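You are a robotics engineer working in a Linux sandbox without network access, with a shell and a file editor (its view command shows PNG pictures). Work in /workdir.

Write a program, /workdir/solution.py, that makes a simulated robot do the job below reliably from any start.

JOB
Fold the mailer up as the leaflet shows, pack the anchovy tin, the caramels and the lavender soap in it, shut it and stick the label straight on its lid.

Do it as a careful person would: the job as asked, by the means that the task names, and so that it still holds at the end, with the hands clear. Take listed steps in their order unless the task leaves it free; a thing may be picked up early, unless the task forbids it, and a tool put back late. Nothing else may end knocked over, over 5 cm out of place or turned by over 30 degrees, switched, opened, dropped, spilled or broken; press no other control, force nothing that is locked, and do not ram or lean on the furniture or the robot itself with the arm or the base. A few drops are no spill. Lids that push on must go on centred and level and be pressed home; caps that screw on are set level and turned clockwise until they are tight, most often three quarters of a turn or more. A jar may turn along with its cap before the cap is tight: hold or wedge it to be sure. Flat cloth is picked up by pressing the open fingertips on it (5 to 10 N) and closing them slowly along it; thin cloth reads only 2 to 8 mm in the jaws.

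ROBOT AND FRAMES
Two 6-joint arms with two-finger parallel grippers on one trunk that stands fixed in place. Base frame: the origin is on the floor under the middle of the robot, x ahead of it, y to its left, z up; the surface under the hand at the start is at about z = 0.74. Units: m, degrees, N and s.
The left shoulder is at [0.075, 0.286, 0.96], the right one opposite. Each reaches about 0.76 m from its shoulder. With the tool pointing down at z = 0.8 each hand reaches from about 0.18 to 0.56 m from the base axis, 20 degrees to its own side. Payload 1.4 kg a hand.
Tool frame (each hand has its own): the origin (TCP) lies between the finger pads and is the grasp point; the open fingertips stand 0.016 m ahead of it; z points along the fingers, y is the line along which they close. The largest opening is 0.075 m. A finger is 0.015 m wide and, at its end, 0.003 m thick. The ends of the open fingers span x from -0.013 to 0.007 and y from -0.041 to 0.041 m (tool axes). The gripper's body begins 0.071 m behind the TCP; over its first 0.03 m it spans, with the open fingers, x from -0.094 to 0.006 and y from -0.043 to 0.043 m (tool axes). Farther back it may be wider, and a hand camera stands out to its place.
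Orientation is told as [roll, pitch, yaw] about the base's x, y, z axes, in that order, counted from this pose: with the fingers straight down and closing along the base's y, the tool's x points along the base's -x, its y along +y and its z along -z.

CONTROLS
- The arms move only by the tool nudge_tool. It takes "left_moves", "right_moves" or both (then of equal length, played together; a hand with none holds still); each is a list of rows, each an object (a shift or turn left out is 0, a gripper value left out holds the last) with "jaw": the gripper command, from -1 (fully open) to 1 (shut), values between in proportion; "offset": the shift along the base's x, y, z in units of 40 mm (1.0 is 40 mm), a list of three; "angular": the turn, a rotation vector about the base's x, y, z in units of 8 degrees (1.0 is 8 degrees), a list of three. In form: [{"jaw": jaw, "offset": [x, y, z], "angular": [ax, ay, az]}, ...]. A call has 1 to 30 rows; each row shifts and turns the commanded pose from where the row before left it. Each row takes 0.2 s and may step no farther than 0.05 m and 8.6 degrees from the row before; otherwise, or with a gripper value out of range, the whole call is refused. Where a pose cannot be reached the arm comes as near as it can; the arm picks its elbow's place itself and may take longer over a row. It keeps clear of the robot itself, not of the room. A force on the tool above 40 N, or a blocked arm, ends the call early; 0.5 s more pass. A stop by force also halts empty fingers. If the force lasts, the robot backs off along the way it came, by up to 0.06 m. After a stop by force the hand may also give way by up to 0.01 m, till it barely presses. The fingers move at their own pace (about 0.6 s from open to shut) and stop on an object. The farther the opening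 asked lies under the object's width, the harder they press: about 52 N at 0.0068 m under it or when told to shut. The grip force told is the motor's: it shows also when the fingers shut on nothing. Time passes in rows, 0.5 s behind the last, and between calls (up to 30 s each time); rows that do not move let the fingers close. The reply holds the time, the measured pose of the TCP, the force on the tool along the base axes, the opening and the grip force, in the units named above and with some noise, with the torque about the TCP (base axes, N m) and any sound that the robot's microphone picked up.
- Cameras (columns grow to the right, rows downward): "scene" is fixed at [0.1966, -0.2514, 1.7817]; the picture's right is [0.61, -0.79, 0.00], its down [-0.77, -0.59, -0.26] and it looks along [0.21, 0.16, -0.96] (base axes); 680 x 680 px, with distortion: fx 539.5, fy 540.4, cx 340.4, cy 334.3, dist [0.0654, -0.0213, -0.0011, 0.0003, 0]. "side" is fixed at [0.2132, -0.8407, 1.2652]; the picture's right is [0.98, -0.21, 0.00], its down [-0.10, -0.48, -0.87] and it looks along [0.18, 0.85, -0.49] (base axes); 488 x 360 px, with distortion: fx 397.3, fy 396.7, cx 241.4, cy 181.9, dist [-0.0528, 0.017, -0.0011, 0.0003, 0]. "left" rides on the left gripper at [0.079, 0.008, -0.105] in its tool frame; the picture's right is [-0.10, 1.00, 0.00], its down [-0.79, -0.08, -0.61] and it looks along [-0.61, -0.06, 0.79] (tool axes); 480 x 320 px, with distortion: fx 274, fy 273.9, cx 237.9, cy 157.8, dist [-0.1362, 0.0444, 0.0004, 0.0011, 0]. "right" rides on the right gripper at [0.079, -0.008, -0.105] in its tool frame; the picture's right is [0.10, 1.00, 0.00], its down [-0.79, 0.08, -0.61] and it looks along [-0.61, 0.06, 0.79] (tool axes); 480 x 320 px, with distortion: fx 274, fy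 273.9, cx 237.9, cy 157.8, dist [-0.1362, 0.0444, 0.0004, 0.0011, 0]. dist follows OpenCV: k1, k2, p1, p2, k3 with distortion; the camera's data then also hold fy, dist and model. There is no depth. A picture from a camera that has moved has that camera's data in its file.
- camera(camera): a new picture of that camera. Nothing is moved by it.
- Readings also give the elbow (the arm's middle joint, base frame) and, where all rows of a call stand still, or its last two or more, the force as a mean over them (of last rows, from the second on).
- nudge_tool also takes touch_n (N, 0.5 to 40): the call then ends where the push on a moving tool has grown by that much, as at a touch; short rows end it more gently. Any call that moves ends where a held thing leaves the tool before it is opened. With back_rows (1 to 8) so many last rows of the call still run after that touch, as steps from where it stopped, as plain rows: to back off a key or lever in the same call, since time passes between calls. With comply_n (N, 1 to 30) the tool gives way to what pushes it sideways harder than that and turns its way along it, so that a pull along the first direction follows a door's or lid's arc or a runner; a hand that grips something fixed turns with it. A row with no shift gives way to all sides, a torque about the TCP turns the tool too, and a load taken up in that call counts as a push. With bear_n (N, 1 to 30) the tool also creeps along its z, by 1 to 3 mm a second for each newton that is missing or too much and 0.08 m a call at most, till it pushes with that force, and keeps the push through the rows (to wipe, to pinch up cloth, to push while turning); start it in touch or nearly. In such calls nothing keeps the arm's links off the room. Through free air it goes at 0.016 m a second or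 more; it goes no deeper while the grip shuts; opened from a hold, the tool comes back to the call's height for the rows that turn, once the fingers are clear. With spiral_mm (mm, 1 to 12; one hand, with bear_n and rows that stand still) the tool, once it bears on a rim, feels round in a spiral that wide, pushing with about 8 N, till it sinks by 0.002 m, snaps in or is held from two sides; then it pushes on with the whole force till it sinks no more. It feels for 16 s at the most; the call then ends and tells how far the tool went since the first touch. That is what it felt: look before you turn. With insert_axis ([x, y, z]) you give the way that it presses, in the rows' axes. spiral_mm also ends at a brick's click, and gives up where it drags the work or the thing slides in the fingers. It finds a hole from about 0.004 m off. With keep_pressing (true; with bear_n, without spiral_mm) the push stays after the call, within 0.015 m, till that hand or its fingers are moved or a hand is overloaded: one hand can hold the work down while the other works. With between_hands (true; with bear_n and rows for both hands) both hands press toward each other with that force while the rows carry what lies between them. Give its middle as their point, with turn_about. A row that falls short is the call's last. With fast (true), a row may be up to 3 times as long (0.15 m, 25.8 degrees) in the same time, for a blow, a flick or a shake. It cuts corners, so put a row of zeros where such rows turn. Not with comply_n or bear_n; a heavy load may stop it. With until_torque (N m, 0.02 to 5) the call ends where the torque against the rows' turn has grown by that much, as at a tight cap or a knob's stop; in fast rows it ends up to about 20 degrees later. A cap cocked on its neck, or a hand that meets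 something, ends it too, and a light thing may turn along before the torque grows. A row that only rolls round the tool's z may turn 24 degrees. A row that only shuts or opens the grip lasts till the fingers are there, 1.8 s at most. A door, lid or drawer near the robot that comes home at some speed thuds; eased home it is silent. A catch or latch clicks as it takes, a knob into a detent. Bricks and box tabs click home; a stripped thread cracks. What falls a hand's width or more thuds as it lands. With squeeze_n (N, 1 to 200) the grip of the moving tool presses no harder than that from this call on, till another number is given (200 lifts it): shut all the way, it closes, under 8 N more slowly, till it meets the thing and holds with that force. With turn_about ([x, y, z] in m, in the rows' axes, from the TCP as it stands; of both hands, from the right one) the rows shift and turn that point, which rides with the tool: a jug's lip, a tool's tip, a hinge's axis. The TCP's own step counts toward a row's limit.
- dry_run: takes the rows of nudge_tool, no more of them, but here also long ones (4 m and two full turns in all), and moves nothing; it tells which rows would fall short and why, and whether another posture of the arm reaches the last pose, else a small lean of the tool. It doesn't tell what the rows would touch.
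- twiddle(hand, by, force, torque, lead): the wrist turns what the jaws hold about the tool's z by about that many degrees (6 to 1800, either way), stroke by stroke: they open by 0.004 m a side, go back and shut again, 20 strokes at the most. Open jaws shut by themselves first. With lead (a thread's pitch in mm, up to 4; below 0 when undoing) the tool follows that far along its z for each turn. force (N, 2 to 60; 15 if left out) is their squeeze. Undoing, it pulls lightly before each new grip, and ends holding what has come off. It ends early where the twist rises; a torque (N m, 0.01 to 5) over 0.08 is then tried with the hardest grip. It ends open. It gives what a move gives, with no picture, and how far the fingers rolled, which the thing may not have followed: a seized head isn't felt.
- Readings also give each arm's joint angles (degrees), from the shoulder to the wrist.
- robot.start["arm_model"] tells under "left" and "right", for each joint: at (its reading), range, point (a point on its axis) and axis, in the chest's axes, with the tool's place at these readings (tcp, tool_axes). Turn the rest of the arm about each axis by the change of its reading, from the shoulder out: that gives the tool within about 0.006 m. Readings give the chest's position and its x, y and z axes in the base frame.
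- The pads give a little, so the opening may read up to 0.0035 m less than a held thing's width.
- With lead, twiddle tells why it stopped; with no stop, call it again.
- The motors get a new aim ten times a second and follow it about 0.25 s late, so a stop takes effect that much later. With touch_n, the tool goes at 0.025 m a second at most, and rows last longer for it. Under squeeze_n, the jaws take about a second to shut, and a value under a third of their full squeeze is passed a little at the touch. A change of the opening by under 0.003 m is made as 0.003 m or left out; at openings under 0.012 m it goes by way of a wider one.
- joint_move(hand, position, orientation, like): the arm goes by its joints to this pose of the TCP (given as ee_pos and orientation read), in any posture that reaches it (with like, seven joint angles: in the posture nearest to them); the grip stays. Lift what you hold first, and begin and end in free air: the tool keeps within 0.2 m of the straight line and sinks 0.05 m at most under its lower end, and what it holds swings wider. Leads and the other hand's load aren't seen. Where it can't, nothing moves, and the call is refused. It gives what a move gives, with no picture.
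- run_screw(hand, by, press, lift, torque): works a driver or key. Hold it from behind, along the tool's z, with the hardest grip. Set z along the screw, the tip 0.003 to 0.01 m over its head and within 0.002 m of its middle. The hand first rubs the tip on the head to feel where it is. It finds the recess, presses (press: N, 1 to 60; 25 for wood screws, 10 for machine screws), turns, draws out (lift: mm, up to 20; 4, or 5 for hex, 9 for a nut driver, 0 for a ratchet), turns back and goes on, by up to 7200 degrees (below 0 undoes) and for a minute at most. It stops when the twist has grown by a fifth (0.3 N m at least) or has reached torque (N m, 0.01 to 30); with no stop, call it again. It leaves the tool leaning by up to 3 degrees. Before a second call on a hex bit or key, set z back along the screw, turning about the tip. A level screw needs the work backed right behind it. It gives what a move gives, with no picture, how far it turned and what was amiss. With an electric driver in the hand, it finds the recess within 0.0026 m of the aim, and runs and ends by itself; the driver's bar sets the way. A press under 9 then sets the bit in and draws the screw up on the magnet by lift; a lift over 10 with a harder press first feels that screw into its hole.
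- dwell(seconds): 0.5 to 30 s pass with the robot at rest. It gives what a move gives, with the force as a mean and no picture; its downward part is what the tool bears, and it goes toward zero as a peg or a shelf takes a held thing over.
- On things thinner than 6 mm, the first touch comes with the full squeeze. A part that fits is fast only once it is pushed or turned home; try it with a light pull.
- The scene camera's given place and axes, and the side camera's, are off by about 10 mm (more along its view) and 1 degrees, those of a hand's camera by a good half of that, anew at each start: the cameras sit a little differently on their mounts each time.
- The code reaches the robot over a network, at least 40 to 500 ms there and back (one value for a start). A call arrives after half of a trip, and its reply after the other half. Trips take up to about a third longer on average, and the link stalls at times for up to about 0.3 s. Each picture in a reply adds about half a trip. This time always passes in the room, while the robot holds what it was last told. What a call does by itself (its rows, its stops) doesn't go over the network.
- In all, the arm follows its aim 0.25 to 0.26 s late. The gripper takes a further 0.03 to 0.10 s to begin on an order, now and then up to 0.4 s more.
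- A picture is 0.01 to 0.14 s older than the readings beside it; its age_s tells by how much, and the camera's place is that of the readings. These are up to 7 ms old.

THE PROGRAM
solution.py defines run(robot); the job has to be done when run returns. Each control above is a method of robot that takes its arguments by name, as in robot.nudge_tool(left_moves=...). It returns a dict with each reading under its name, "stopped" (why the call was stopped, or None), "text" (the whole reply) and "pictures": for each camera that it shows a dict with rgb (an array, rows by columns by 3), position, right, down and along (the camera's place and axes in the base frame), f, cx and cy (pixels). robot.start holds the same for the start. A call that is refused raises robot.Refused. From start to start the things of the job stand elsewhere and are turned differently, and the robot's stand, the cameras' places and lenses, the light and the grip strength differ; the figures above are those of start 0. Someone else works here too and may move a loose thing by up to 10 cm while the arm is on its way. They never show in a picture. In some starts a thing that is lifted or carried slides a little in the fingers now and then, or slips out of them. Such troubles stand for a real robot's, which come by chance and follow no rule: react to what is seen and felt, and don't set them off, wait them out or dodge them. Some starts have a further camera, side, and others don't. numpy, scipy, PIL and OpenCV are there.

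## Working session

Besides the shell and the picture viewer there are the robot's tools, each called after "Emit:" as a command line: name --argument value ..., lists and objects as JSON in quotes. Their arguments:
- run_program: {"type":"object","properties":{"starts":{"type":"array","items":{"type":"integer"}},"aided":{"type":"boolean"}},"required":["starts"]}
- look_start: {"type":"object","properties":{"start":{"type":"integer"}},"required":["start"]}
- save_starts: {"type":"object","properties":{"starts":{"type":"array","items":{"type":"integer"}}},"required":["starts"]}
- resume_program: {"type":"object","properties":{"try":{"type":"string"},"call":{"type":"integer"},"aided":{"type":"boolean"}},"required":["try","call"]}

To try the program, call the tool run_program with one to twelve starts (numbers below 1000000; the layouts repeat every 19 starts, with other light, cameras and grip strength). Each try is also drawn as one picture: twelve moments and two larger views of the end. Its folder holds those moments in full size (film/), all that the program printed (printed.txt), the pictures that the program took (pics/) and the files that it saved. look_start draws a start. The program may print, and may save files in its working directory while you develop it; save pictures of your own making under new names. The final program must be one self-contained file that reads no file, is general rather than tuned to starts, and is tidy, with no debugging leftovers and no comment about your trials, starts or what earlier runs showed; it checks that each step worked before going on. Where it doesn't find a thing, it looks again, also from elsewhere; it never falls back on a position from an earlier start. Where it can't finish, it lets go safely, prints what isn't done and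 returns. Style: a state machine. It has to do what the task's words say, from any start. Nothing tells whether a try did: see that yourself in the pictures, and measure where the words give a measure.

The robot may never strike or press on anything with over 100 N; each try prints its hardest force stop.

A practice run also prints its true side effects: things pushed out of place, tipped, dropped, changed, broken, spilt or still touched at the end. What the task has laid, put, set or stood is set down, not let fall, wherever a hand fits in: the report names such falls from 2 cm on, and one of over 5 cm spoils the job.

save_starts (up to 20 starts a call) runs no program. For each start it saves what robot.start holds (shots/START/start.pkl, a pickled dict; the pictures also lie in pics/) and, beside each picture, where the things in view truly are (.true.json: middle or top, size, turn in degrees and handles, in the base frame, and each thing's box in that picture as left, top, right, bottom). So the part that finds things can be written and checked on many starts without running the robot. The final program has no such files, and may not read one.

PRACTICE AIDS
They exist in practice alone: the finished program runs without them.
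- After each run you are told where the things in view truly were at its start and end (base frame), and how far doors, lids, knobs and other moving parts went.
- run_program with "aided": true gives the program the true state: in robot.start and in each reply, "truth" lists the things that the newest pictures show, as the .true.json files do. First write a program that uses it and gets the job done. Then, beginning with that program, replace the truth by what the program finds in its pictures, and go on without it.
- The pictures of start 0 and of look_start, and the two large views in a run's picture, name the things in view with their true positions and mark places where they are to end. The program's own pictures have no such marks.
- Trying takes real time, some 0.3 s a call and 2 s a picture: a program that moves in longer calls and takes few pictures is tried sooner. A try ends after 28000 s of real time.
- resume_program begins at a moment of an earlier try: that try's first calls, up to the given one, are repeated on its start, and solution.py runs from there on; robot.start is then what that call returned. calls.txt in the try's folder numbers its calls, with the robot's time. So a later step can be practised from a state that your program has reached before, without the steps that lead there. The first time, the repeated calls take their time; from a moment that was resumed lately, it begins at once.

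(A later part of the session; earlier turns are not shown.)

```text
truly, at the end (base frame, m): mailer middle [0.41, 0.092, 0.741], turned 36.0 degrees; anchovy tin middle [0.361, 0.457, 0.749], turned 150.0 degrees; mailer inside top [0.408, 0.096, 0.743], turned 36.0 degrees; caramels middle [0.493, 0.484, 0.749], turned 135.0 degrees; lavender soap middle [0.268, -0.131, 0.749], turned 137.0 degrees; label middle [0.583, -0.142, 0.815], turned -89.0 degrees; mailer right lid wing middle [0.393, 0.303, 0.741], turned to 0.0 degrees (shut 90.0, open 0.0); mailer tuck flap middle [0.254, 0.306, 0.741], turned to -0.0 degrees (shut 90.0, open 0.0); mailer left front ear middle [0.365, -0.051, 0.741], turned to -0.0 degrees (shut 90.0, open 0.0); mailer lid middle [0.304, 0.237, 0.741], turned to -0.0 degrees (shut 90.0, open 0.0); mailer right back ear middle [0.456, 0.236, 0.741], turned to 0.0 degrees (shut 90.0, open 0.0); mailer left inner wall middle [0.249, -0.025, 0.741], turned to 0.0 degrees (shut 90.0, open 0.0); mailer left wall top middle [0.277, -0.005, 0.741], turned to 0.0 degrees (shut 90.0, open 0.0); mailer left outer wall middle [0.305, 0.016, 0.741], turned to -0.0 degrees (shut 90.0, open 0.0); mailer back wall middle [0.357, 0.166, 0.741], turned to -0.0 degrees (shut 90.0, open 0.0); mailer front wall middle [0.463, 0.02, 0.741], turned to 0.0 degrees (shut 90.0, open 0.0)
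truly, parts that move: mailer lid turns from 90 (shut) to 0 (open) degrees: -0 at the start, -0 to -0 on the way, -0 at the end; mailer back wall turns from 90 (shut) to 0 (open) degrees: -0 at the start, -0 to -0 on the way, -0 at the end; mailer tuck flap turns from 90 (shut) to 0 (open) degrees: -0 at the start, -0 to -0 on the way, -0 at the end; mailer right lid wing turns from 90 (shut) to 0 (open) degrees: 0 at the start, 0 to 0 on the way, 0 at the end; mailer left lid wing turns from 90 (shut) to 0 (open) degrees: 0 at the start, 0 to 0 on the way, 0 at the end; mailer right back ear turns from 90 (shut) to 0 (open) degrees: 0 at the start, 0 to 0 on the way, 0 at the end; mailer left back ear turns from 90 (shut) to 0 (open) degrees: 0 at the start, 0 to 0 on the way, 0 at the end; mailer right outer wall turns from 90 (shut) to 0 (open) degrees: -0 at the start, -0 to -0 on the way, -0 at the end

start 14: the program ran to its end; ended at 1893 s after 1063 calls; force stops 1, the hardest at 42 N; side effects: none; picture: runs/098_start14/film.png
truly, at the start (base frame, m): mailer middle [0.396, 0.079, 0.741], turned -107.0 degrees; anchovy tin middle [0.443, 0.373, 0.749], turned -145.0 degrees; mailer inside top [0.4, 0.077, 0.743], turned -107.0 degrees; caramels middle [0.598, 0.28, 0.749], turned 106.0 degrees; lavender soap middle [0.349, -0.236, 0.749], turned -80.0 degrees; label middle [0.589, -0.28, 0.815], turned -95.0 degrees; mailer right inner wall middle [0.337, -0.112, 0.741], turned to 0.0 degrees (shut 90.0, open 0.0); mailer right wall top middle [0.347, -0.079, 0.741], turned to 0.0 degrees (shut 90.0, open 0.0); mailer right outer wall middle [0.358, -0.046, 0.741], turned to -0.0 degrees (shut 90.0, open 0.0); mailer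 right front ear middle [0.275, -0.011, 0.741], turned to -0.0 degrees (shut 90.0, open 0.0); mailer right back ear middle [0.446, -0.064, 0.741], turned to 0.0 degrees (shut 90.0, open 0.0); mailer front wall middle [0.31, 0.105, 0.741], turned to 0.0 degrees (shut 90.0, open 0.0); mailer right lid wing middle [0.536, -0.08, 0.741], turned to 0.0 degrees (shut 90.0, open 0.0); mailer back wall middle [0.483, 0.052, 0.741], turned to -0.0 degrees (shut 90.0, open 0.0); mailer lid middle [0.568, 0.025, 0.741], turned to -0.0 degrees (shut 90.0, open 0.0); mailer left front ear middle [0.347, 0.221, 0.741], turned to -0.0 degrees (shut 90.0, open 0.0)
truly, at the end (base frame, m): mailer middle [0.344, 0.116, 0.793], turned -83.0 degrees; anchovy tin middle [0.528, 0.412, 0.749], turned -147.0 degrees; caramels middle [0.598, 0.28, 0.749], turned 106.0 degrees; lavender soap middle [0.316, -0.449, 0.749], turned -80.0 degrees; label middle [0.589, -0.28, 0.815], turned -95.0 degrees; mailer left front ear middle [0.341, 0.221, 0.845], turned to 68.2 degrees (shut 90.0, open 0.0); mailer front wall middle [0.34, 0.116, 0.865], turned to 79.7 degrees (shut 90.0, open 0.0); mailer left outer wall middle [0.328, 0.245, 0.794], turned to 0.9 degrees (shut 90.0, open 0.0); mailer left wall top middle [0.324, 0.28, 0.794], turned to 0.3 degrees (shut 90.0, open 0.0); mailer left inner wall middle [0.32, 0.314, 0.794], turned to 0.1 degrees (shut 90.0, open 0.0); mailer left back ear middle [0.391, 0.212, 0.768], turned to 103.6 degrees (shut 90.0, open 0.0); mailer right front ear middle [0.368, 0.021, 0.843], turned to 84.6 degrees (shut 90.0, open 0.0); mailer left lid wing middle [0.479, 0.245, 0.742], turned to -0.6 degrees (shut 90.0, open 0.0); mailer right inner wall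 middle [0.433, -0.027, 0.832], turned to 2.9 degrees (shut 90.0, open 0.0); mailer back wall middle [0.404, 0.124, 0.742], turned to 61.3 degrees (shut 90.0, open 0.0); mailer right wall top middle [0.404, -0.022, 0.816], turned to 28.3 degrees (shut 90.0, open 0.0)
truly, parts that move: mailer right inner wall turns from 90 (shut) to 0 (open) degrees: 0 at the start, -16.6 to 46.9 on the way, 2.9 at the end; mailer right wall top turns from 90 (shut) to 0 (open) degrees: 0 at the start, -0.1 to 56 on the way, 28.3 at the end; mailer right outer wall turns from 90 (shut) to 0 (open) degrees: -0 at the start, -0 to 80 on the way, 43.9 at the end; mailer right front ear turns from 90 (shut) to 0 (open) degrees: -0 at the start, -27.5 to 143 on the way, 84.6 at the end; mailer right back ear turns from 90 (shut) to 0 (open) degrees: 0 at the start, -28.6 to 134.9 on the way, 79.4 at the end; mailer front wall turns from 90 (shut) to 0 (open) degrees: 0 at the start, 0 to 146.3 on the way, 79.7 at the end; mailer right lid wing turns from 90 (shut) to 0 (open) degrees: 0 at the start, 0 to 34.7 on the way, 34.6 at the end; mailer back wall turns from 90 (shut) to 0 (open) degrees: -0 at the start, -0 to 100.4 on the way, 61.3 at the end

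start 15: the program ran to its end; ended at 2161 s after 1120 calls; force stops 1, the hardest at 52 N; side effects: none; picture: runs/098_start15/film.png
truly, at the start (base frame, m): mailer middle [0.464, 0.012, 0.741], turned 174.0 degrees; anchovy tin middle [0.525, 0.335, 0.749], turned -155.0 degrees; mailer inside top [0.464, 0.008, 0.743], turned 174.0 degrees; caramels middle [0.364, 0.21, 0.749], turned 62.0 degrees; lavender soap middle [0.447, -0.347, 0.749], turned -161.0 degrees; label middle [0.588, -0.379, 0.815], turned -88.0 degrees; mailer right front ear middle [0.354, 0.114, 0.741], turned to -0.0 degrees (shut 90.0, open 0.0); mailer right wall top middle [0.301, 0.03, 0.741], turned to -0.0 degrees (shut 90.0, open 0.0); mailer right outer wall middle [0.335, 0.026, 0.741], turned to -0.0 degrees (shut 90.0, open 0.0); mailer right inner wall middle [0.267, 0.034, 0.741], turned to -0.0 degrees (shut 90.0, open 0.0); mailer front wall middle [0.475, 0.101, 0.741], turned to 0.0 degrees (shut 90.0, open 0.0); mailer right back ear middle [0.334, -0.063, 0.741], turned to 0.0 degrees (shut 90.0, open 0.0); mailer back wall middle [0.454, -0.079, 0.741], turned to -0.0 degrees (shut 90.0, open 0.0); mailer right lid wing middle [0.334, -0.155, 0.741], turned to 0.0 degrees (shut 90.0, open 0.0); mailer tuck flap middle [0.435, -0.251, 0.741], turned to -0.0 degrees (shut 90.0, open 0.0); mailer left front ear middle [0.595, 0.086, 0.741], turned to -0.0 degrees (shut 90.0, open 0.0)
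truly, at the end (base frame, m): mailer middle [0.27, -0.222, 0.741], turned -52.0 degrees; anchovy tin middle [0.525, 0.335, 0.749], turned -155.0 degrees; mailer inside top [0.273, -0.22, 0.743], turned -52.0 degrees; caramels middle [0.358, 0.476, 0.749], turned 61.0 degrees; lavender soap middle [0.447, -0.347, 0.749], turned -161.0 degrees; label middle [0.588, -0.379, 0.815], turned -88.0 degrees; mailer tuck flap middle [0.363, -0.15, 0.939], turned to 0.0 degrees (shut 90.0, open 0.0); mailer right lid wing middle [0.41, -0.253, 0.858], turned to 1.5 degrees (shut 90.0, open 0.0); mailer lid middle [0.343, -0.166, 0.857], turned to -2.1 degrees (shut 90.0, open 0.0); mailer right inner wall middle [0.343, -0.317, 0.812], turned to 77.1 degrees (shut 90.0, open 0.0); mailer right back ear middle [0.363, -0.275, 0.777], turned to 82.4 degrees (shut 90.0, open 0.0); mailer back wall middle [0.323, -0.181, 0.772], turned to 74.9 degrees (shut 90.0, open 0.0); mailer left lid wing middle [0.276, -0.078, 0.858], turned to -1.4 degrees (shut 90.0, open 0.0); mailer right outer wall middle [0.343, -0.317, 0.765], turned to 46.8 degrees (shut 90.0, open 0.0); mailer right front ear middle [0.303, -0.32, 0.773], turned to 84.3 degrees (shut 90.0, open 0.0); mailer front wall middle [0.222, -0.259, 0.773], turned to 87.7 degrees (shut 90.0, open 0.0)
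truly, parts that move: mailer right front ear turns from 90 (shut) to 0 (open) degrees: -0 at the start, -32.4 to 141 on the way, 84.3 at the end; mailer right wall top turns from 90 (shut) to 0 (open) degrees: -0 at the start, -5.2 to 75.7 on the way, 19.5 at the end; mailer right outer wall turns from 90 (shut) to 0 (open) degrees: -0 at the start, -0 to 90.5 on the way, 46.8 at the end; mailer right inner wall turns from 90 (shut) to 0 (open) degrees: -0 at the start, -0 to 138 on the way, 77.1 at the end; mailer front wall turns from 90 (shut) to 0 (open) degrees: 0 at the start, -0.1 to 148 on the way, 87.7 at the end; mailer right back ear turns from 90 (shut) to 0 (open) degrees: 0 at the start, -27.8 to 139.9 on the way, 82.4 at the end; mailer back wall turns from 90 (shut) to 0 (open) degrees: -0 at the start, -0 to 101 on the way, 74.9 at the end; mailer right lid wing turns from 90 (shut) to 0 (open) degrees: 0 at the start, -3.1 to 1.5 on the way, 1.5 at the end

start 16: the program ran to its end; ended at 1859 s after 1269 calls; force stops 0; side effects: none; picture: runs/098_start16/film.png
truly, at the start (base frame, m): mailer middle [0.417, 0.116, 0.741], turned -24.0 degrees; anchovy tin middle [0.565, 0.548, 0.749], turned -89.0 degrees; mailer inside top [0.419, 0.119, 0.743], turned -24.0 degrees; caramels middle [0.393, 0.486, 0.749], turned 142.0 degrees; lavender soap middle [0.484, -0.262, 0.749], turned -167.0 degrees; label middle [0.59, -0.247, 0.815], turned -77.0 degrees; mailer left back ear middle [0.342, 0.246, 0.741], turned to 0.0 degrees (shut 90.0, open 0.0); mailer left lid wing middle [0.388, 0.325, 0.741], turned to 0.0 degrees (shut 90.0, open 0.0); mailer left outer wall middle [0.298, 0.168, 0.741], turned to -0.0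 degrees (shut 90.0, open 0.0); mailer left wall top middle [0.266, 0.182, 0.741], turned to -0.0 degrees (shut 90.0, open 0.0); mailer back wall middle [0.453, 0.199, 0.741], turned to -0.0 degrees (shut 90.0, open 0.0); mailer left inner wall middle [0.235, 0.195, 0.741], turned to -0.0 degrees (shut 90.0, open 0.0); mailer lid middle [0.489, 0.28, 0.741], turned to -0.0 degrees (shut 90.0, open 0.0); mailer tuck flap middle [0.523, 0.358, 0.741], turned to -0.0 degrees (shut 90.0, open 0.0); mailer left front ear middle [0.27, 0.083, 0.741], turned to -0.0 degrees (shut 90.0, open 0.0); mailer right lid wing middle [0.59, 0.236, 0.741], turned to 0.0 degrees (shut 90.0, open 0.0)
truly, at the end (base frame, m): label middle [0.382, -0.03, 0.804], turned -95.0 degrees; mailer right wall top middle [0.375, -0.1, 0.804], turned to 92.6 degrees (shut 90.0, open 0.0); mailer left wall top middle [0.396, 0.09, 0.804], turned to 93.0 degrees (shut 90.0, open 0.0); mailer right outer wall middle [0.374, -0.103, 0.773], turned to 89.6 degrees (shut 90.0, open 0.0); mailer right inner wall middle [0.375, -0.096, 0.773], turned to 86.7 degrees (shut 90.0, open 0.0); mailer right lid wing middle [0.376, -0.091, 0.779], turned to 91.3 degrees (shut 90.0, open 0.0); mailer left outer wall middle [0.396, 0.093, 0.773], turned to 89.6 degrees (shut 90.0, open 0.0); mailer left inner wall middle [0.395, 0.086, 0.773], turned to 86.4 degrees (shut 90.0, open 0.0); mailer left lid wing middle [0.396, 0.081, 0.779], turned to 90.7 degrees (shut 90.0, open 0.0); mailer lid middle [0.386, -0.005, 0.802], turned to 91.2 degrees (shut 90.0, open 0.0); mailer front wall middle [0.326, 0.002, 0.773], turned to 89.3 degrees (shut 90.0, open 0.0); mailer tuck flap middle [0.329, 0.001, 0.772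], turned to 88.3 degrees (shut 90.0, open 0.0); mailer back wall middle [0.443, -0.011, 0.773], turned to 91.1 degrees (shut 90.0, open 0.0); label feeder middle [0.626, -0.239, 0.777], turned -77.0 degrees
truly, parts that move: mailer left back ear turns from 90 (shut) to 0 (open) degrees: 0 at the start, -42.2 to 139.5 on the way, 90 at the end; mailer left lid wing turns from 90 (shut) to 0 (open) degrees: 0 at the start, -5.6 to 152.6 on the way, 90.7 at the end; mailer left outer wall turns from 90 (shut) to 0 (open) degrees: -0 at the start, -0 to 90.4 on the way, 89.6 at the end; mailer left wall top turns from 90 (shut) to 0 (open) degrees: -0 at the start, -0.2 to 98.2 on the way, 93 at the end; mailer back wall turns from 90 (shut) to 0 (open) degrees: -0 at the start, -0 to 100.2 on the way, 91.1 at the end; mailer left inner wall turns from 90 (shut) to 0 (open) degrees: -0 at the start, -0 to 109.3 on the way, 86.4 at the end; mailer lid turns from 90 (shut) to 0 (open) degrees: -0 at the start, -17.2 to 91.2 on the way, 91.2 at the end; mailer tuck flap turns from 90 (shut) to 0 (open) degrees: -0 at the start, -0.6 to 114.7 on the way, 88.3 at the end

start 17: the program ran to its end; ended at 1933 s after 1172 calls; force stops 2, the hardest at 51 N; side effects: none; picture: runs/098_start17/film.png
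truly, at the start (base frame, m): mailer middle [0.382, -0.047, 0.741], turned -53.0 degrees; anchovy tin middle [0.43, 0.351, 0.749], turned 74.0 degrees; mailer inside top [0.386, -0.044, 0.743], turned -53.0 degrees; caramels middle [0.312, 0.268, 0.749], turned -127.0 degrees; lavender soap middle [0.624, -0.251, 0.749], turned -39.0 degrees; label middle [0.489, -0.431, 0.815], turned -110.0 degrees; mailer left outer wall middle [0.305, 0.058, 0.741], turned to -0.0 degrees (shut 90.0, open 0.0); mailer right front ear middle [0.383, -0.197, 0.741], turned to -0.0 degrees (shut 90.0, open 0.0); mailer left wall top middle [0.284, 0.086, 0.741], turned to 0.0 degrees (shut 90.0, open 0.0); mailer left inner wall middle [0.264, 0.113, 0.741], turned to 0.0 degrees (shut 90.0, open 0.0); mailer left back ear middle [0.382, 0.104, 0.741], turned to 0.0 degrees (shut 90.0, open 0.0); mailer front wall middle [0.31, -0.101, 0.741], turned to 0.0 degrees (shut 90.0, open 0.0); mailer right outer wall middle [0.46, -0.151, 0.741], turned to -0.0 degrees (shut 90.0, open 0.0); mailer left front ear middle [0.239, -0.003, 0.741], turned to -0.0 degrees (shut 90.0, open 0.0); mailer right wall top middle [0.481, -0.179, 0.741], turned to 0.0 degrees (shut 90.0, open 0.0); mailer right inner wall middle [0.501, -0.207, 0.741], turned to 0.0 degrees (shut 90.0, open 0.0)
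truly, at the end (base frame, m): mailer middle [0.282, -0.181, 0.741], turned -55.0 degrees; anchovy tin middle [0.43, 0.351, 0.749], turned 74.0 degrees; mailer inside top [0.286, -0.179, 0.743], turned -55.0 degrees; caramels middle [0.301, 0.426, 0.749], turned -126.0 degrees; lavender soap middle [0.624, -0.251, 0.749], turned -39.0 degrees; label middle [0.489, -0.431, 0.815], turned -110.0 degrees; mailer tuck flap middle [0.374, -0.117, 0.94], turned to -0.0 degrees (shut 90.0, open 0.0); mailer right lid wing middle [0.416, -0.222, 0.86], turned to 5.5 degrees (shut 90.0, open 0.0); mailer lid middle [0.354, -0.131, 0.858], turned to -5.6 degrees (shut 90.0, open 0.0); mailer right inner wall middle [0.349, -0.276, 0.816], turned to 80.2 degrees (shut 90.0, open 0.0); mailer right wall top middle [0.362, -0.295, 0.794], turned to 11.1 degrees (shut 90.0, open 0.0); mailer right back ear middle [0.371, -0.239, 0.776], turned to 83.7 degrees (shut 90.0, open 0.0); mailer right outer wall middle [0.35, -0.278, 0.766], turned to 51.3 degrees (shut 90.0, open 0.0); mailer right front ear middle [0.309, -0.282, 0.774], turned to 83.2 degrees (shut 90.0, open 0.0); mailer back wall middle [0.336, -0.144, 0.773], turned to 79.0 degrees (shut 90.0, open 0.0); mailer left lid wing middle [0.292, -0.04, 0.859], turned to -1.4 degrees (shut 90.0, open 0.0)
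truly, parts that move: mailer left outer wall turns from 90 (shut) to 0 (open) degrees: -0 at the start, -0 to 13.4 on the way, 2.8 at the end; mailer right front ear turns from 90 (shut) to 0 (open) degrees: -0 at the start, -40.1 to 140.7 on the way, 83.2 at the end; mailer left wall top turns from 90 (shut) to 0 (open) degrees: 0 at the start, -0.2 to 3 on the way, 2.4 at the end; mailer left inner wall turns from 90 (shut) to 0 (open) degrees: 0 at the start, 0 to 1.1 on the way, 1.1 at the end; mailer left back ear turns from 90 (shut) to 0 (open) degrees: 0 at the start, -27.8 to 137.5 on the way, 68.7 at the end; mailer front wall turns from 90 (shut) to 0 (open) degrees: 0 at the start, 0 to 149.9 on the way, 85.2 at the end; mailer right outer wall turns from 90 (shut) to 0 (open) degrees: -0 at the start, -0 to 90.5 on the way, 51.3 at the end; mailer left front ear turns from 90 (shut) to 0 (open) degrees: -0 at the start, -40.1 to 139.3 on the way, 53.8 at the end

start 18: the program ran to its end; ended at 1797 s after 1303 calls; force stops 1, the hardest at 40 N; side effects: none; picture: runs/098_start18/film.png
truly, at the start (base frame, m): mailer middle [0.396, 0.134, 0.741], turned -100.0 degrees; anchovy tin middle [0.507, 0.402, 0.749], turned 10.0 degrees; mailer inside top [0.4, 0.133, 0.743], turned -100.0 degrees; caramels middle [0.603, 0.294, 0.749], turned 163.0 degrees; lavender soap middle [0.647, -0.118, 0.749], turned -95.0 degrees; label middle [0.402, -0.26, 0.815], turned -75.0 degrees; mailer right front ear middle [0.288, 0.029, 0.741], turned to -0.0 degrees (shut 90.0, open 0.0); mailer right inner wall middle [0.363, -0.062, 0.741], turned to 0.0 degrees (shut 90.0, open 0.0); mailer right wall top middle [0.368, -0.029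, 0.741], turned to 0.0 degrees (shut 90.0, open 0.0); mailer right outer wall middle [0.374, 0.006, 0.741], turned to -0.0 degrees (shut 90.0, open 0.0); mailer right back ear middle [0.464, 0.0, 0.741], turned to 0.0 degrees (shut 90.0, open 0.0); mailer front wall middle [0.307, 0.149, 0.741], turned to 0.0 degrees (shut 90.0, open 0.0); label feeder middle [0.438, -0.251, 0.777], turned -75.0 degrees; mailer left front ear middle [0.328, 0.268, 0.741], turned to -0.0 degrees (shut 90.0, open 0.0); mailer left inner wall middle [0.429, 0.33, 0.741], turned to 0.0 degrees (shut 90.0, open 0.0); mailer left wall top middle [0.423, 0.297, 0.741], turned to 0.0 degrees (shut 90.0, open 0.0)
truly, at the end (base frame, m): label middle [0.394, -0.056, 0.804], turned -76.0 degrees; label feeder middle [0.438, -0.251, 0.777], turned -75.0 degrees; mailer left wall top middle [0.367, 0.052, 0.804], turned to 93.0 degrees (shut 90.0, open 0.0); mailer left outer wall middle [0.366, 0.055, 0.773], turned to 89.6 degrees (shut 90.0, open 0.0); mailer right wall top middle [0.414, -0.133, 0.804], turned to 92.2 degrees (shut 90.0, open 0.0); mailer left inner wall middle [0.368, 0.048, 0.773], turned to 86.3 degrees (shut 90.0, open 0.0); mailer left lid wing middle [0.37, 0.043, 0.779], turned to 93.2 degrees (shut 90.0, open 0.0); mailer right outer wall middle [0.415, -0.136, 0.773], turned to 89.6 degrees (shut 90.0, open 0.0); mailer right lid wing middle [0.413, -0.125, 0.779], turned to 89.6 degrees (shut 90.0, open 0.0); mailer right inner wall middle [0.413, -0.129, 0.773], turned to 87.1 degrees (shut 90.0, open 0.0); mailer front wall middle [0.333, -0.055, 0.773], turned to 89.3 degrees (shut 90.0, open 0.0); mailer tuck flap middle [0.336, -0.054, 0.772], turned to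 88.4 degrees (shut 90.0, open 0.0); mailer lid middle [0.391, -0.04, 0.802], turned to 91.2 degrees (shut 90.0, open 0.0); mailer back wall middle [0.447, -0.026, 0.773], turned to 91.1 degrees (shut 90.0, open 0.0)
truly, parts that move: mailer right front ear turns from 90 (shut) to 0 (open) degrees: -0 at the start, -27.9 to 142.5 on the way, 89.5 at the end; mailer right inner wall turns from 90 (shut) to 0 (open) degrees: 0 at the start, 0 to 105.7 on the way, 87.1 at the end; mailer right wall top turns from 90 (shut) to 0 (open) degrees: 0 at the start, -1.7 to 94.3 on the way, 92.2 at the end; mailer right outer wall turns from 90 (shut) to 0 (open) degrees: -0 at the start, -0 to 90.4 on the way, 89.6 at the end; mailer right back ear turns from 90 (shut) to 0 (open) degrees: 0 at the start, -26.7 to 138.3 on the way, 89.5 at the end; mailer front wall turns from 90 (shut) to 0 (open) degrees: 0 at the start, 0 to 146.9 on the way, 89.3 at the end; mailer left front ear turns from 90 (shut) to 0 (open) degrees: -0 at the start, -27.9 to 141.5 on the way, 89.5 at the end; mailer left inner wall turns from 90 (shut) to 0 (open) degrees: 0 at the start, 0 to 106.2 on the way, 86.3 at the end
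```

```bash
cd /workdir; for s in 1 3 4 6 7 12 13 14 15 16 17 18; do echo "## $s"; grep -E '!!|END|While|Not done|The mailer|Traceback' runs/098_start$s/trace.txt | grep -v While | cut -c1-220; done
```

```text
## 1
  !! stopped in row 7 (right hand): the arm was blocked (hand on something outside); the commanded pose is now the measured one ['swing', 'follow', 'follow', 'send', 'play']
  !! stopped in row 3 (left hand): the force on the tool passed its limit at 40 N (the readings are from after the stop); the commanded pose is now the measured one ['press', 'press', 'follow', 'send', 'play']
  !! the mailer has moved ['advance', 'working', 'stick_label', 'lay_label', 'approach']
  !! the label isn't on the lid ['drive', 'advance', 'working', 'stick_label', 'expect']
  !! the label isn't on the lid ['drive', 'advance', 'working', 'stick_label', 'expect']
  !! the label isn't on the lid ['drive', 'advance', 'working', 'stick_label', 'expect']
END arranging 2009 5031s 18:43 BW=91 FW=89 LBE=90? LFE=90? LIW=86 LLW=91 LOW=90 LWT=93 L=91 RBE=90? RFE=90? RIW=86 RLW=93 ROW=90 RWT=93 TF=88 | 391 60 741 y0 t0
## 3
The mailer is folded, packed, shut and labelled.
END None 1278 3285s 18:14 BW=91 FW=89 LBE=90? LFE=90? LIW=86 LLW=96 LOW=90 LWT=93 L=91 RBE=90? RFE=90? RIW=87 RLW=91 ROW=90 RWT=93 TF=88 | 406 2 741 y-6 t0
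## 4
  !! an arm fell short of its path ['clear_away', 'drag', 'go', 'follow', 'send']
  !! an arm fell short of its path ['arrange', 'slide', 'take_along', 'follow', 'send']
  !! stopped in row 7 (right hand): the arm was blocked (hand on something outside); the commanded pose is now the measured one ['swing', 'follow', 'follow', 'send', 'play']
  !! stopped in row 7 (right hand): the arm was blocked (hand on something outside); the commanded pose is now the measured one ['swing', 'follow', 'follow', 'send', 'play']
END arranging 381 893s 17:34  | 375 190 742 y43 t0
## 6
  !! stopped in row 10 (right hand): the force on the tool passed its limit at 61 N (the readings are from after the stop); the commanded pose is now the measured one ['go', 'go', 'follow', 'send', 'play']
  !! not found: mailer ['drive', 'advance', 'recovering', 'seek', 'expect']
  !! not found: mailer ['drive', 'advance', 'recovering', 'seek', 'expect']
  !! not found: mailer ['drive', 'advance', 'recovering', 'seek', 'expect']
  !! not found: mailer ['drive', 'advance', 'recovering', 'seek', 'expect']
  !! not found: mailer ['drive', 'advance', 'recovering', 'seek', 'expect']
  !! not found: mailer ['drive', 'advance', 'recovering', 'seek', 'expect']
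  !! not found: mailer ['drive', 'advance', 'recovering', 'seek', 'expect']
  !! not found: mailer ['drive', 'advance', 'recovering', 'seek', 'expect']
END recovering 1122 3420s 18:15 BW=78? FW=85? LBE=69? LFE=68? LLW=-4? LOW=4? L=-6? RBE=82? RFE=84? RIW=105? RLW=3? ROW=-5? RWT=13? | 19 -266 136 y197 t136
## 7
  !! the caramels has moved ['arrange', 'clear', 'clear_away', 'drag', 'near_good']
  !! the label feeder has moved ['drive', 'advance', 'working', 'stick_label', 'peel_label']
The mailer is folded, packed, shut and labelled.
END None 1543 3925s 18:25 BW=91 FW=89 LBE=90? LFE=90? LIW=85 LLW=91 LOW=90 LWT=94 L=91 RBE=90? RFE=90? RIW=87 RLW=89 ROW=90 RWT=93 TF=88 | 404 -6 741 y6 t0
## 12
  !! stopped in row 6 (right hand): the held thing left the tool; the commanded pose is now the measured one ['rise', 'go', 'follow', 'send', 'play']
The mailer is folded, packed, shut and labelled.
END None 1103 2650s 18:04 BW=91 FW=89 LBE=90? LFE=90? LIW=86 LLW=90 LOW=90 LWT=93 L=91 RBE=90? RFE=90? RIW=87 RLW=93 ROW=90 RWT=93 TF=88 | 384 0 741 y-12 t0
## 13
  !! the right hand has no room at [ 0.4 -0.   0.8] ['arranging', 'arrange', 'slide', 'travel', 'route']
  !! the right hand has no room at [ 0.4 -0.   0.8] ['arranging', 'arrange', 'slide', 'travel', 'route']
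  !! the right hand has no room at [ 0.4 -0.   0.8] ['arranging', 'arrange', 'slide', 'travel', 'route']
  !! the right hand has no room at [ 0.4 -0.   0.8] ['arranging', 'arrange', 'slide', 'travel', 'route']
END arranging 116 459s 17:26  | 410 92 741 y126 t0
## 14
  !! the anchovy tin has moved ['arrange', 'clear', 'clear_away', 'drag', 'near_good']
  !! stopped in row 4 (right hand): the force on the tool passed its limit at 42 N (the readings are from after the stop); the commanded pose is now the measured one ['go', 'go', 'follow', 'send', 'play']
  !! the mailer can't be seen ['run', 'drive', 'advance', 'checking', 'expect']
  !! not found: mailer ['drive', 'advance', 'recovering', 'seek', 'expect']
  !! not found: mailer ['drive', 'advance', 'recovering', 'seek', 'expect']
  !! not found: mailer ['drive', 'advance', 'recovering', 'seek', 'expect']
  !! not found: mailer ['drive', 'advance', 'recovering', 'seek', 'expect']
  !! not found: mailer ['drive', 'advance', 'recovering', 'seek', 'expect']
  !! not found: mailer ['drive', 'advance', 'recovering', 'seek', 'expect']
  !! not found: mailer ['drive', 'advance', 'recovering', 'seek', 'expect']
END recovering 1063 2749s 18:05 BW=61 FW=80 LBE=104 LFE=68 RBE=79? RFE=85 RIW=3 RLW=35? ROW=44? RWT=28 | 344 116 793 y7 t61
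## 15
  !! stopped in row 12 (right hand): the force on the tool passed its limit at 52 N (the readings are from after the stop); the commanded pose is now the measured one ['go', 'go', 'follow', 'send', 'play']
  !! not found: mailer ['drive', 'advance', 'recovering', 'seek', 'expect']
  !! not found: mailer ['drive', 'advance', 'recovering', 'seek', 'expect']
  !! not found: mailer ['drive', 'advance', 'recovering', 'seek', 'expect']
  !! not found: mailer ['drive', 'advance', 'recovering', 'seek', 'expect']
  !! not found: mailer ['drive', 'advance', 'recovering', 'seek', 'expect']
  !! not found: mailer ['drive', 'advance', 'recovering', 'seek', 'expect']
  !! not found: mailer ['drive', 'advance', 'recovering', 'seek', 'expect']
  !! not found: mailer ['drive', 'advance', 'recovering', 'seek', 'expect']
END recovering 1120 3103s 18:11 BW=75 FW=88 LBE=71? LFE=66? LOW=5? RBE=82 RFE=84 RIW=77 ROW=47 RWT=20? | 270 -222 741 y38 t0
## 16
  !! stopped in row 3 (right hand): the arm was blocked (hand on something outside); the commanded pose is now the measured one ['swing', 'follow', 'follow', 'send', 'play']
The mailer is folded, packed, shut and labelled.
END None 1269 2869s 18:07 BW=91 FW=89 LBE=90? LFE=90? LIW=86 LLW=91 LOW=90 LWT=93 L=91 RBE=90? RFE=90? RIW=87 RLW=91 ROW=90 RWT=93 TF=88 | 402 0 741 y-3 t0
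## 17
  !! stopped in row 3 (right hand): the force on the tool passed its limit at 41 N (the readings are from after the stop); the commanded pose is now the measured one ['go', 'go', 'follow', 'send', 'play']
  !! stopped in row 6 (right hand): the force on the tool passed its limit at 51 N (the readings are from after the stop); the commanded pose is now the measured one ['go', 'go', 'follow', 'send', 'play']
  !! not found: mailer ['drive', 'advance', 'recovering', 'seek', 'expect']
  !! not found: mailer ['drive', 'advance', 'recovering', 'seek', 'expect']
  !! not found: mailer ['drive', 'advance', 'recovering', 'seek', 'expect']
  !! not found: mailer ['drive', 'advance', 'recovering', 'seek', 'expect']
  !! not found: mailer ['drive', 'advance', 'recovering', 'seek', 'expect']
  !! not found: mailer ['drive', 'advance', 'recovering', 'seek', 'expect']
  !! not found: mailer ['drive', 'advance', 'recovering', 'seek', 'expect']
  !! not found: mailer ['drive', 'advance', 'recovering', 'seek', 'expect']
END recovering 1172 2983s 18:08 BW=79 FW=85 LBE=69? LFE=54? LOW=3? L=-6 RBE=84 RFE=83 RIW=80 RLW=6 ROW=51 RWT=11 | 282 -181 741 y35 t0
## 18
  !! stopped in row 2 (left hand): the force on the tool passed its limit at 40 N (the readings are from after the stop); the commanded pose is now the measured one ['go', 'go', 'follow', 'send', 'play']
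  !! the anchovy tin has moved ['advance', 'working', 'pack', 'pick', 'near_good']
The mailer is folded, packed, shut and labelled.
END None 1303 2824s 18:05 BW=91 FW=89 LBE=90? LFE=90? LIW=86 LLW=93 LOW=90 LWT=93 L=91 RBE=90? RFE=90? RIW=87 RLW=90 ROW=90 RWT=92 TF=88 | 407 -44 741 y7 t0
```

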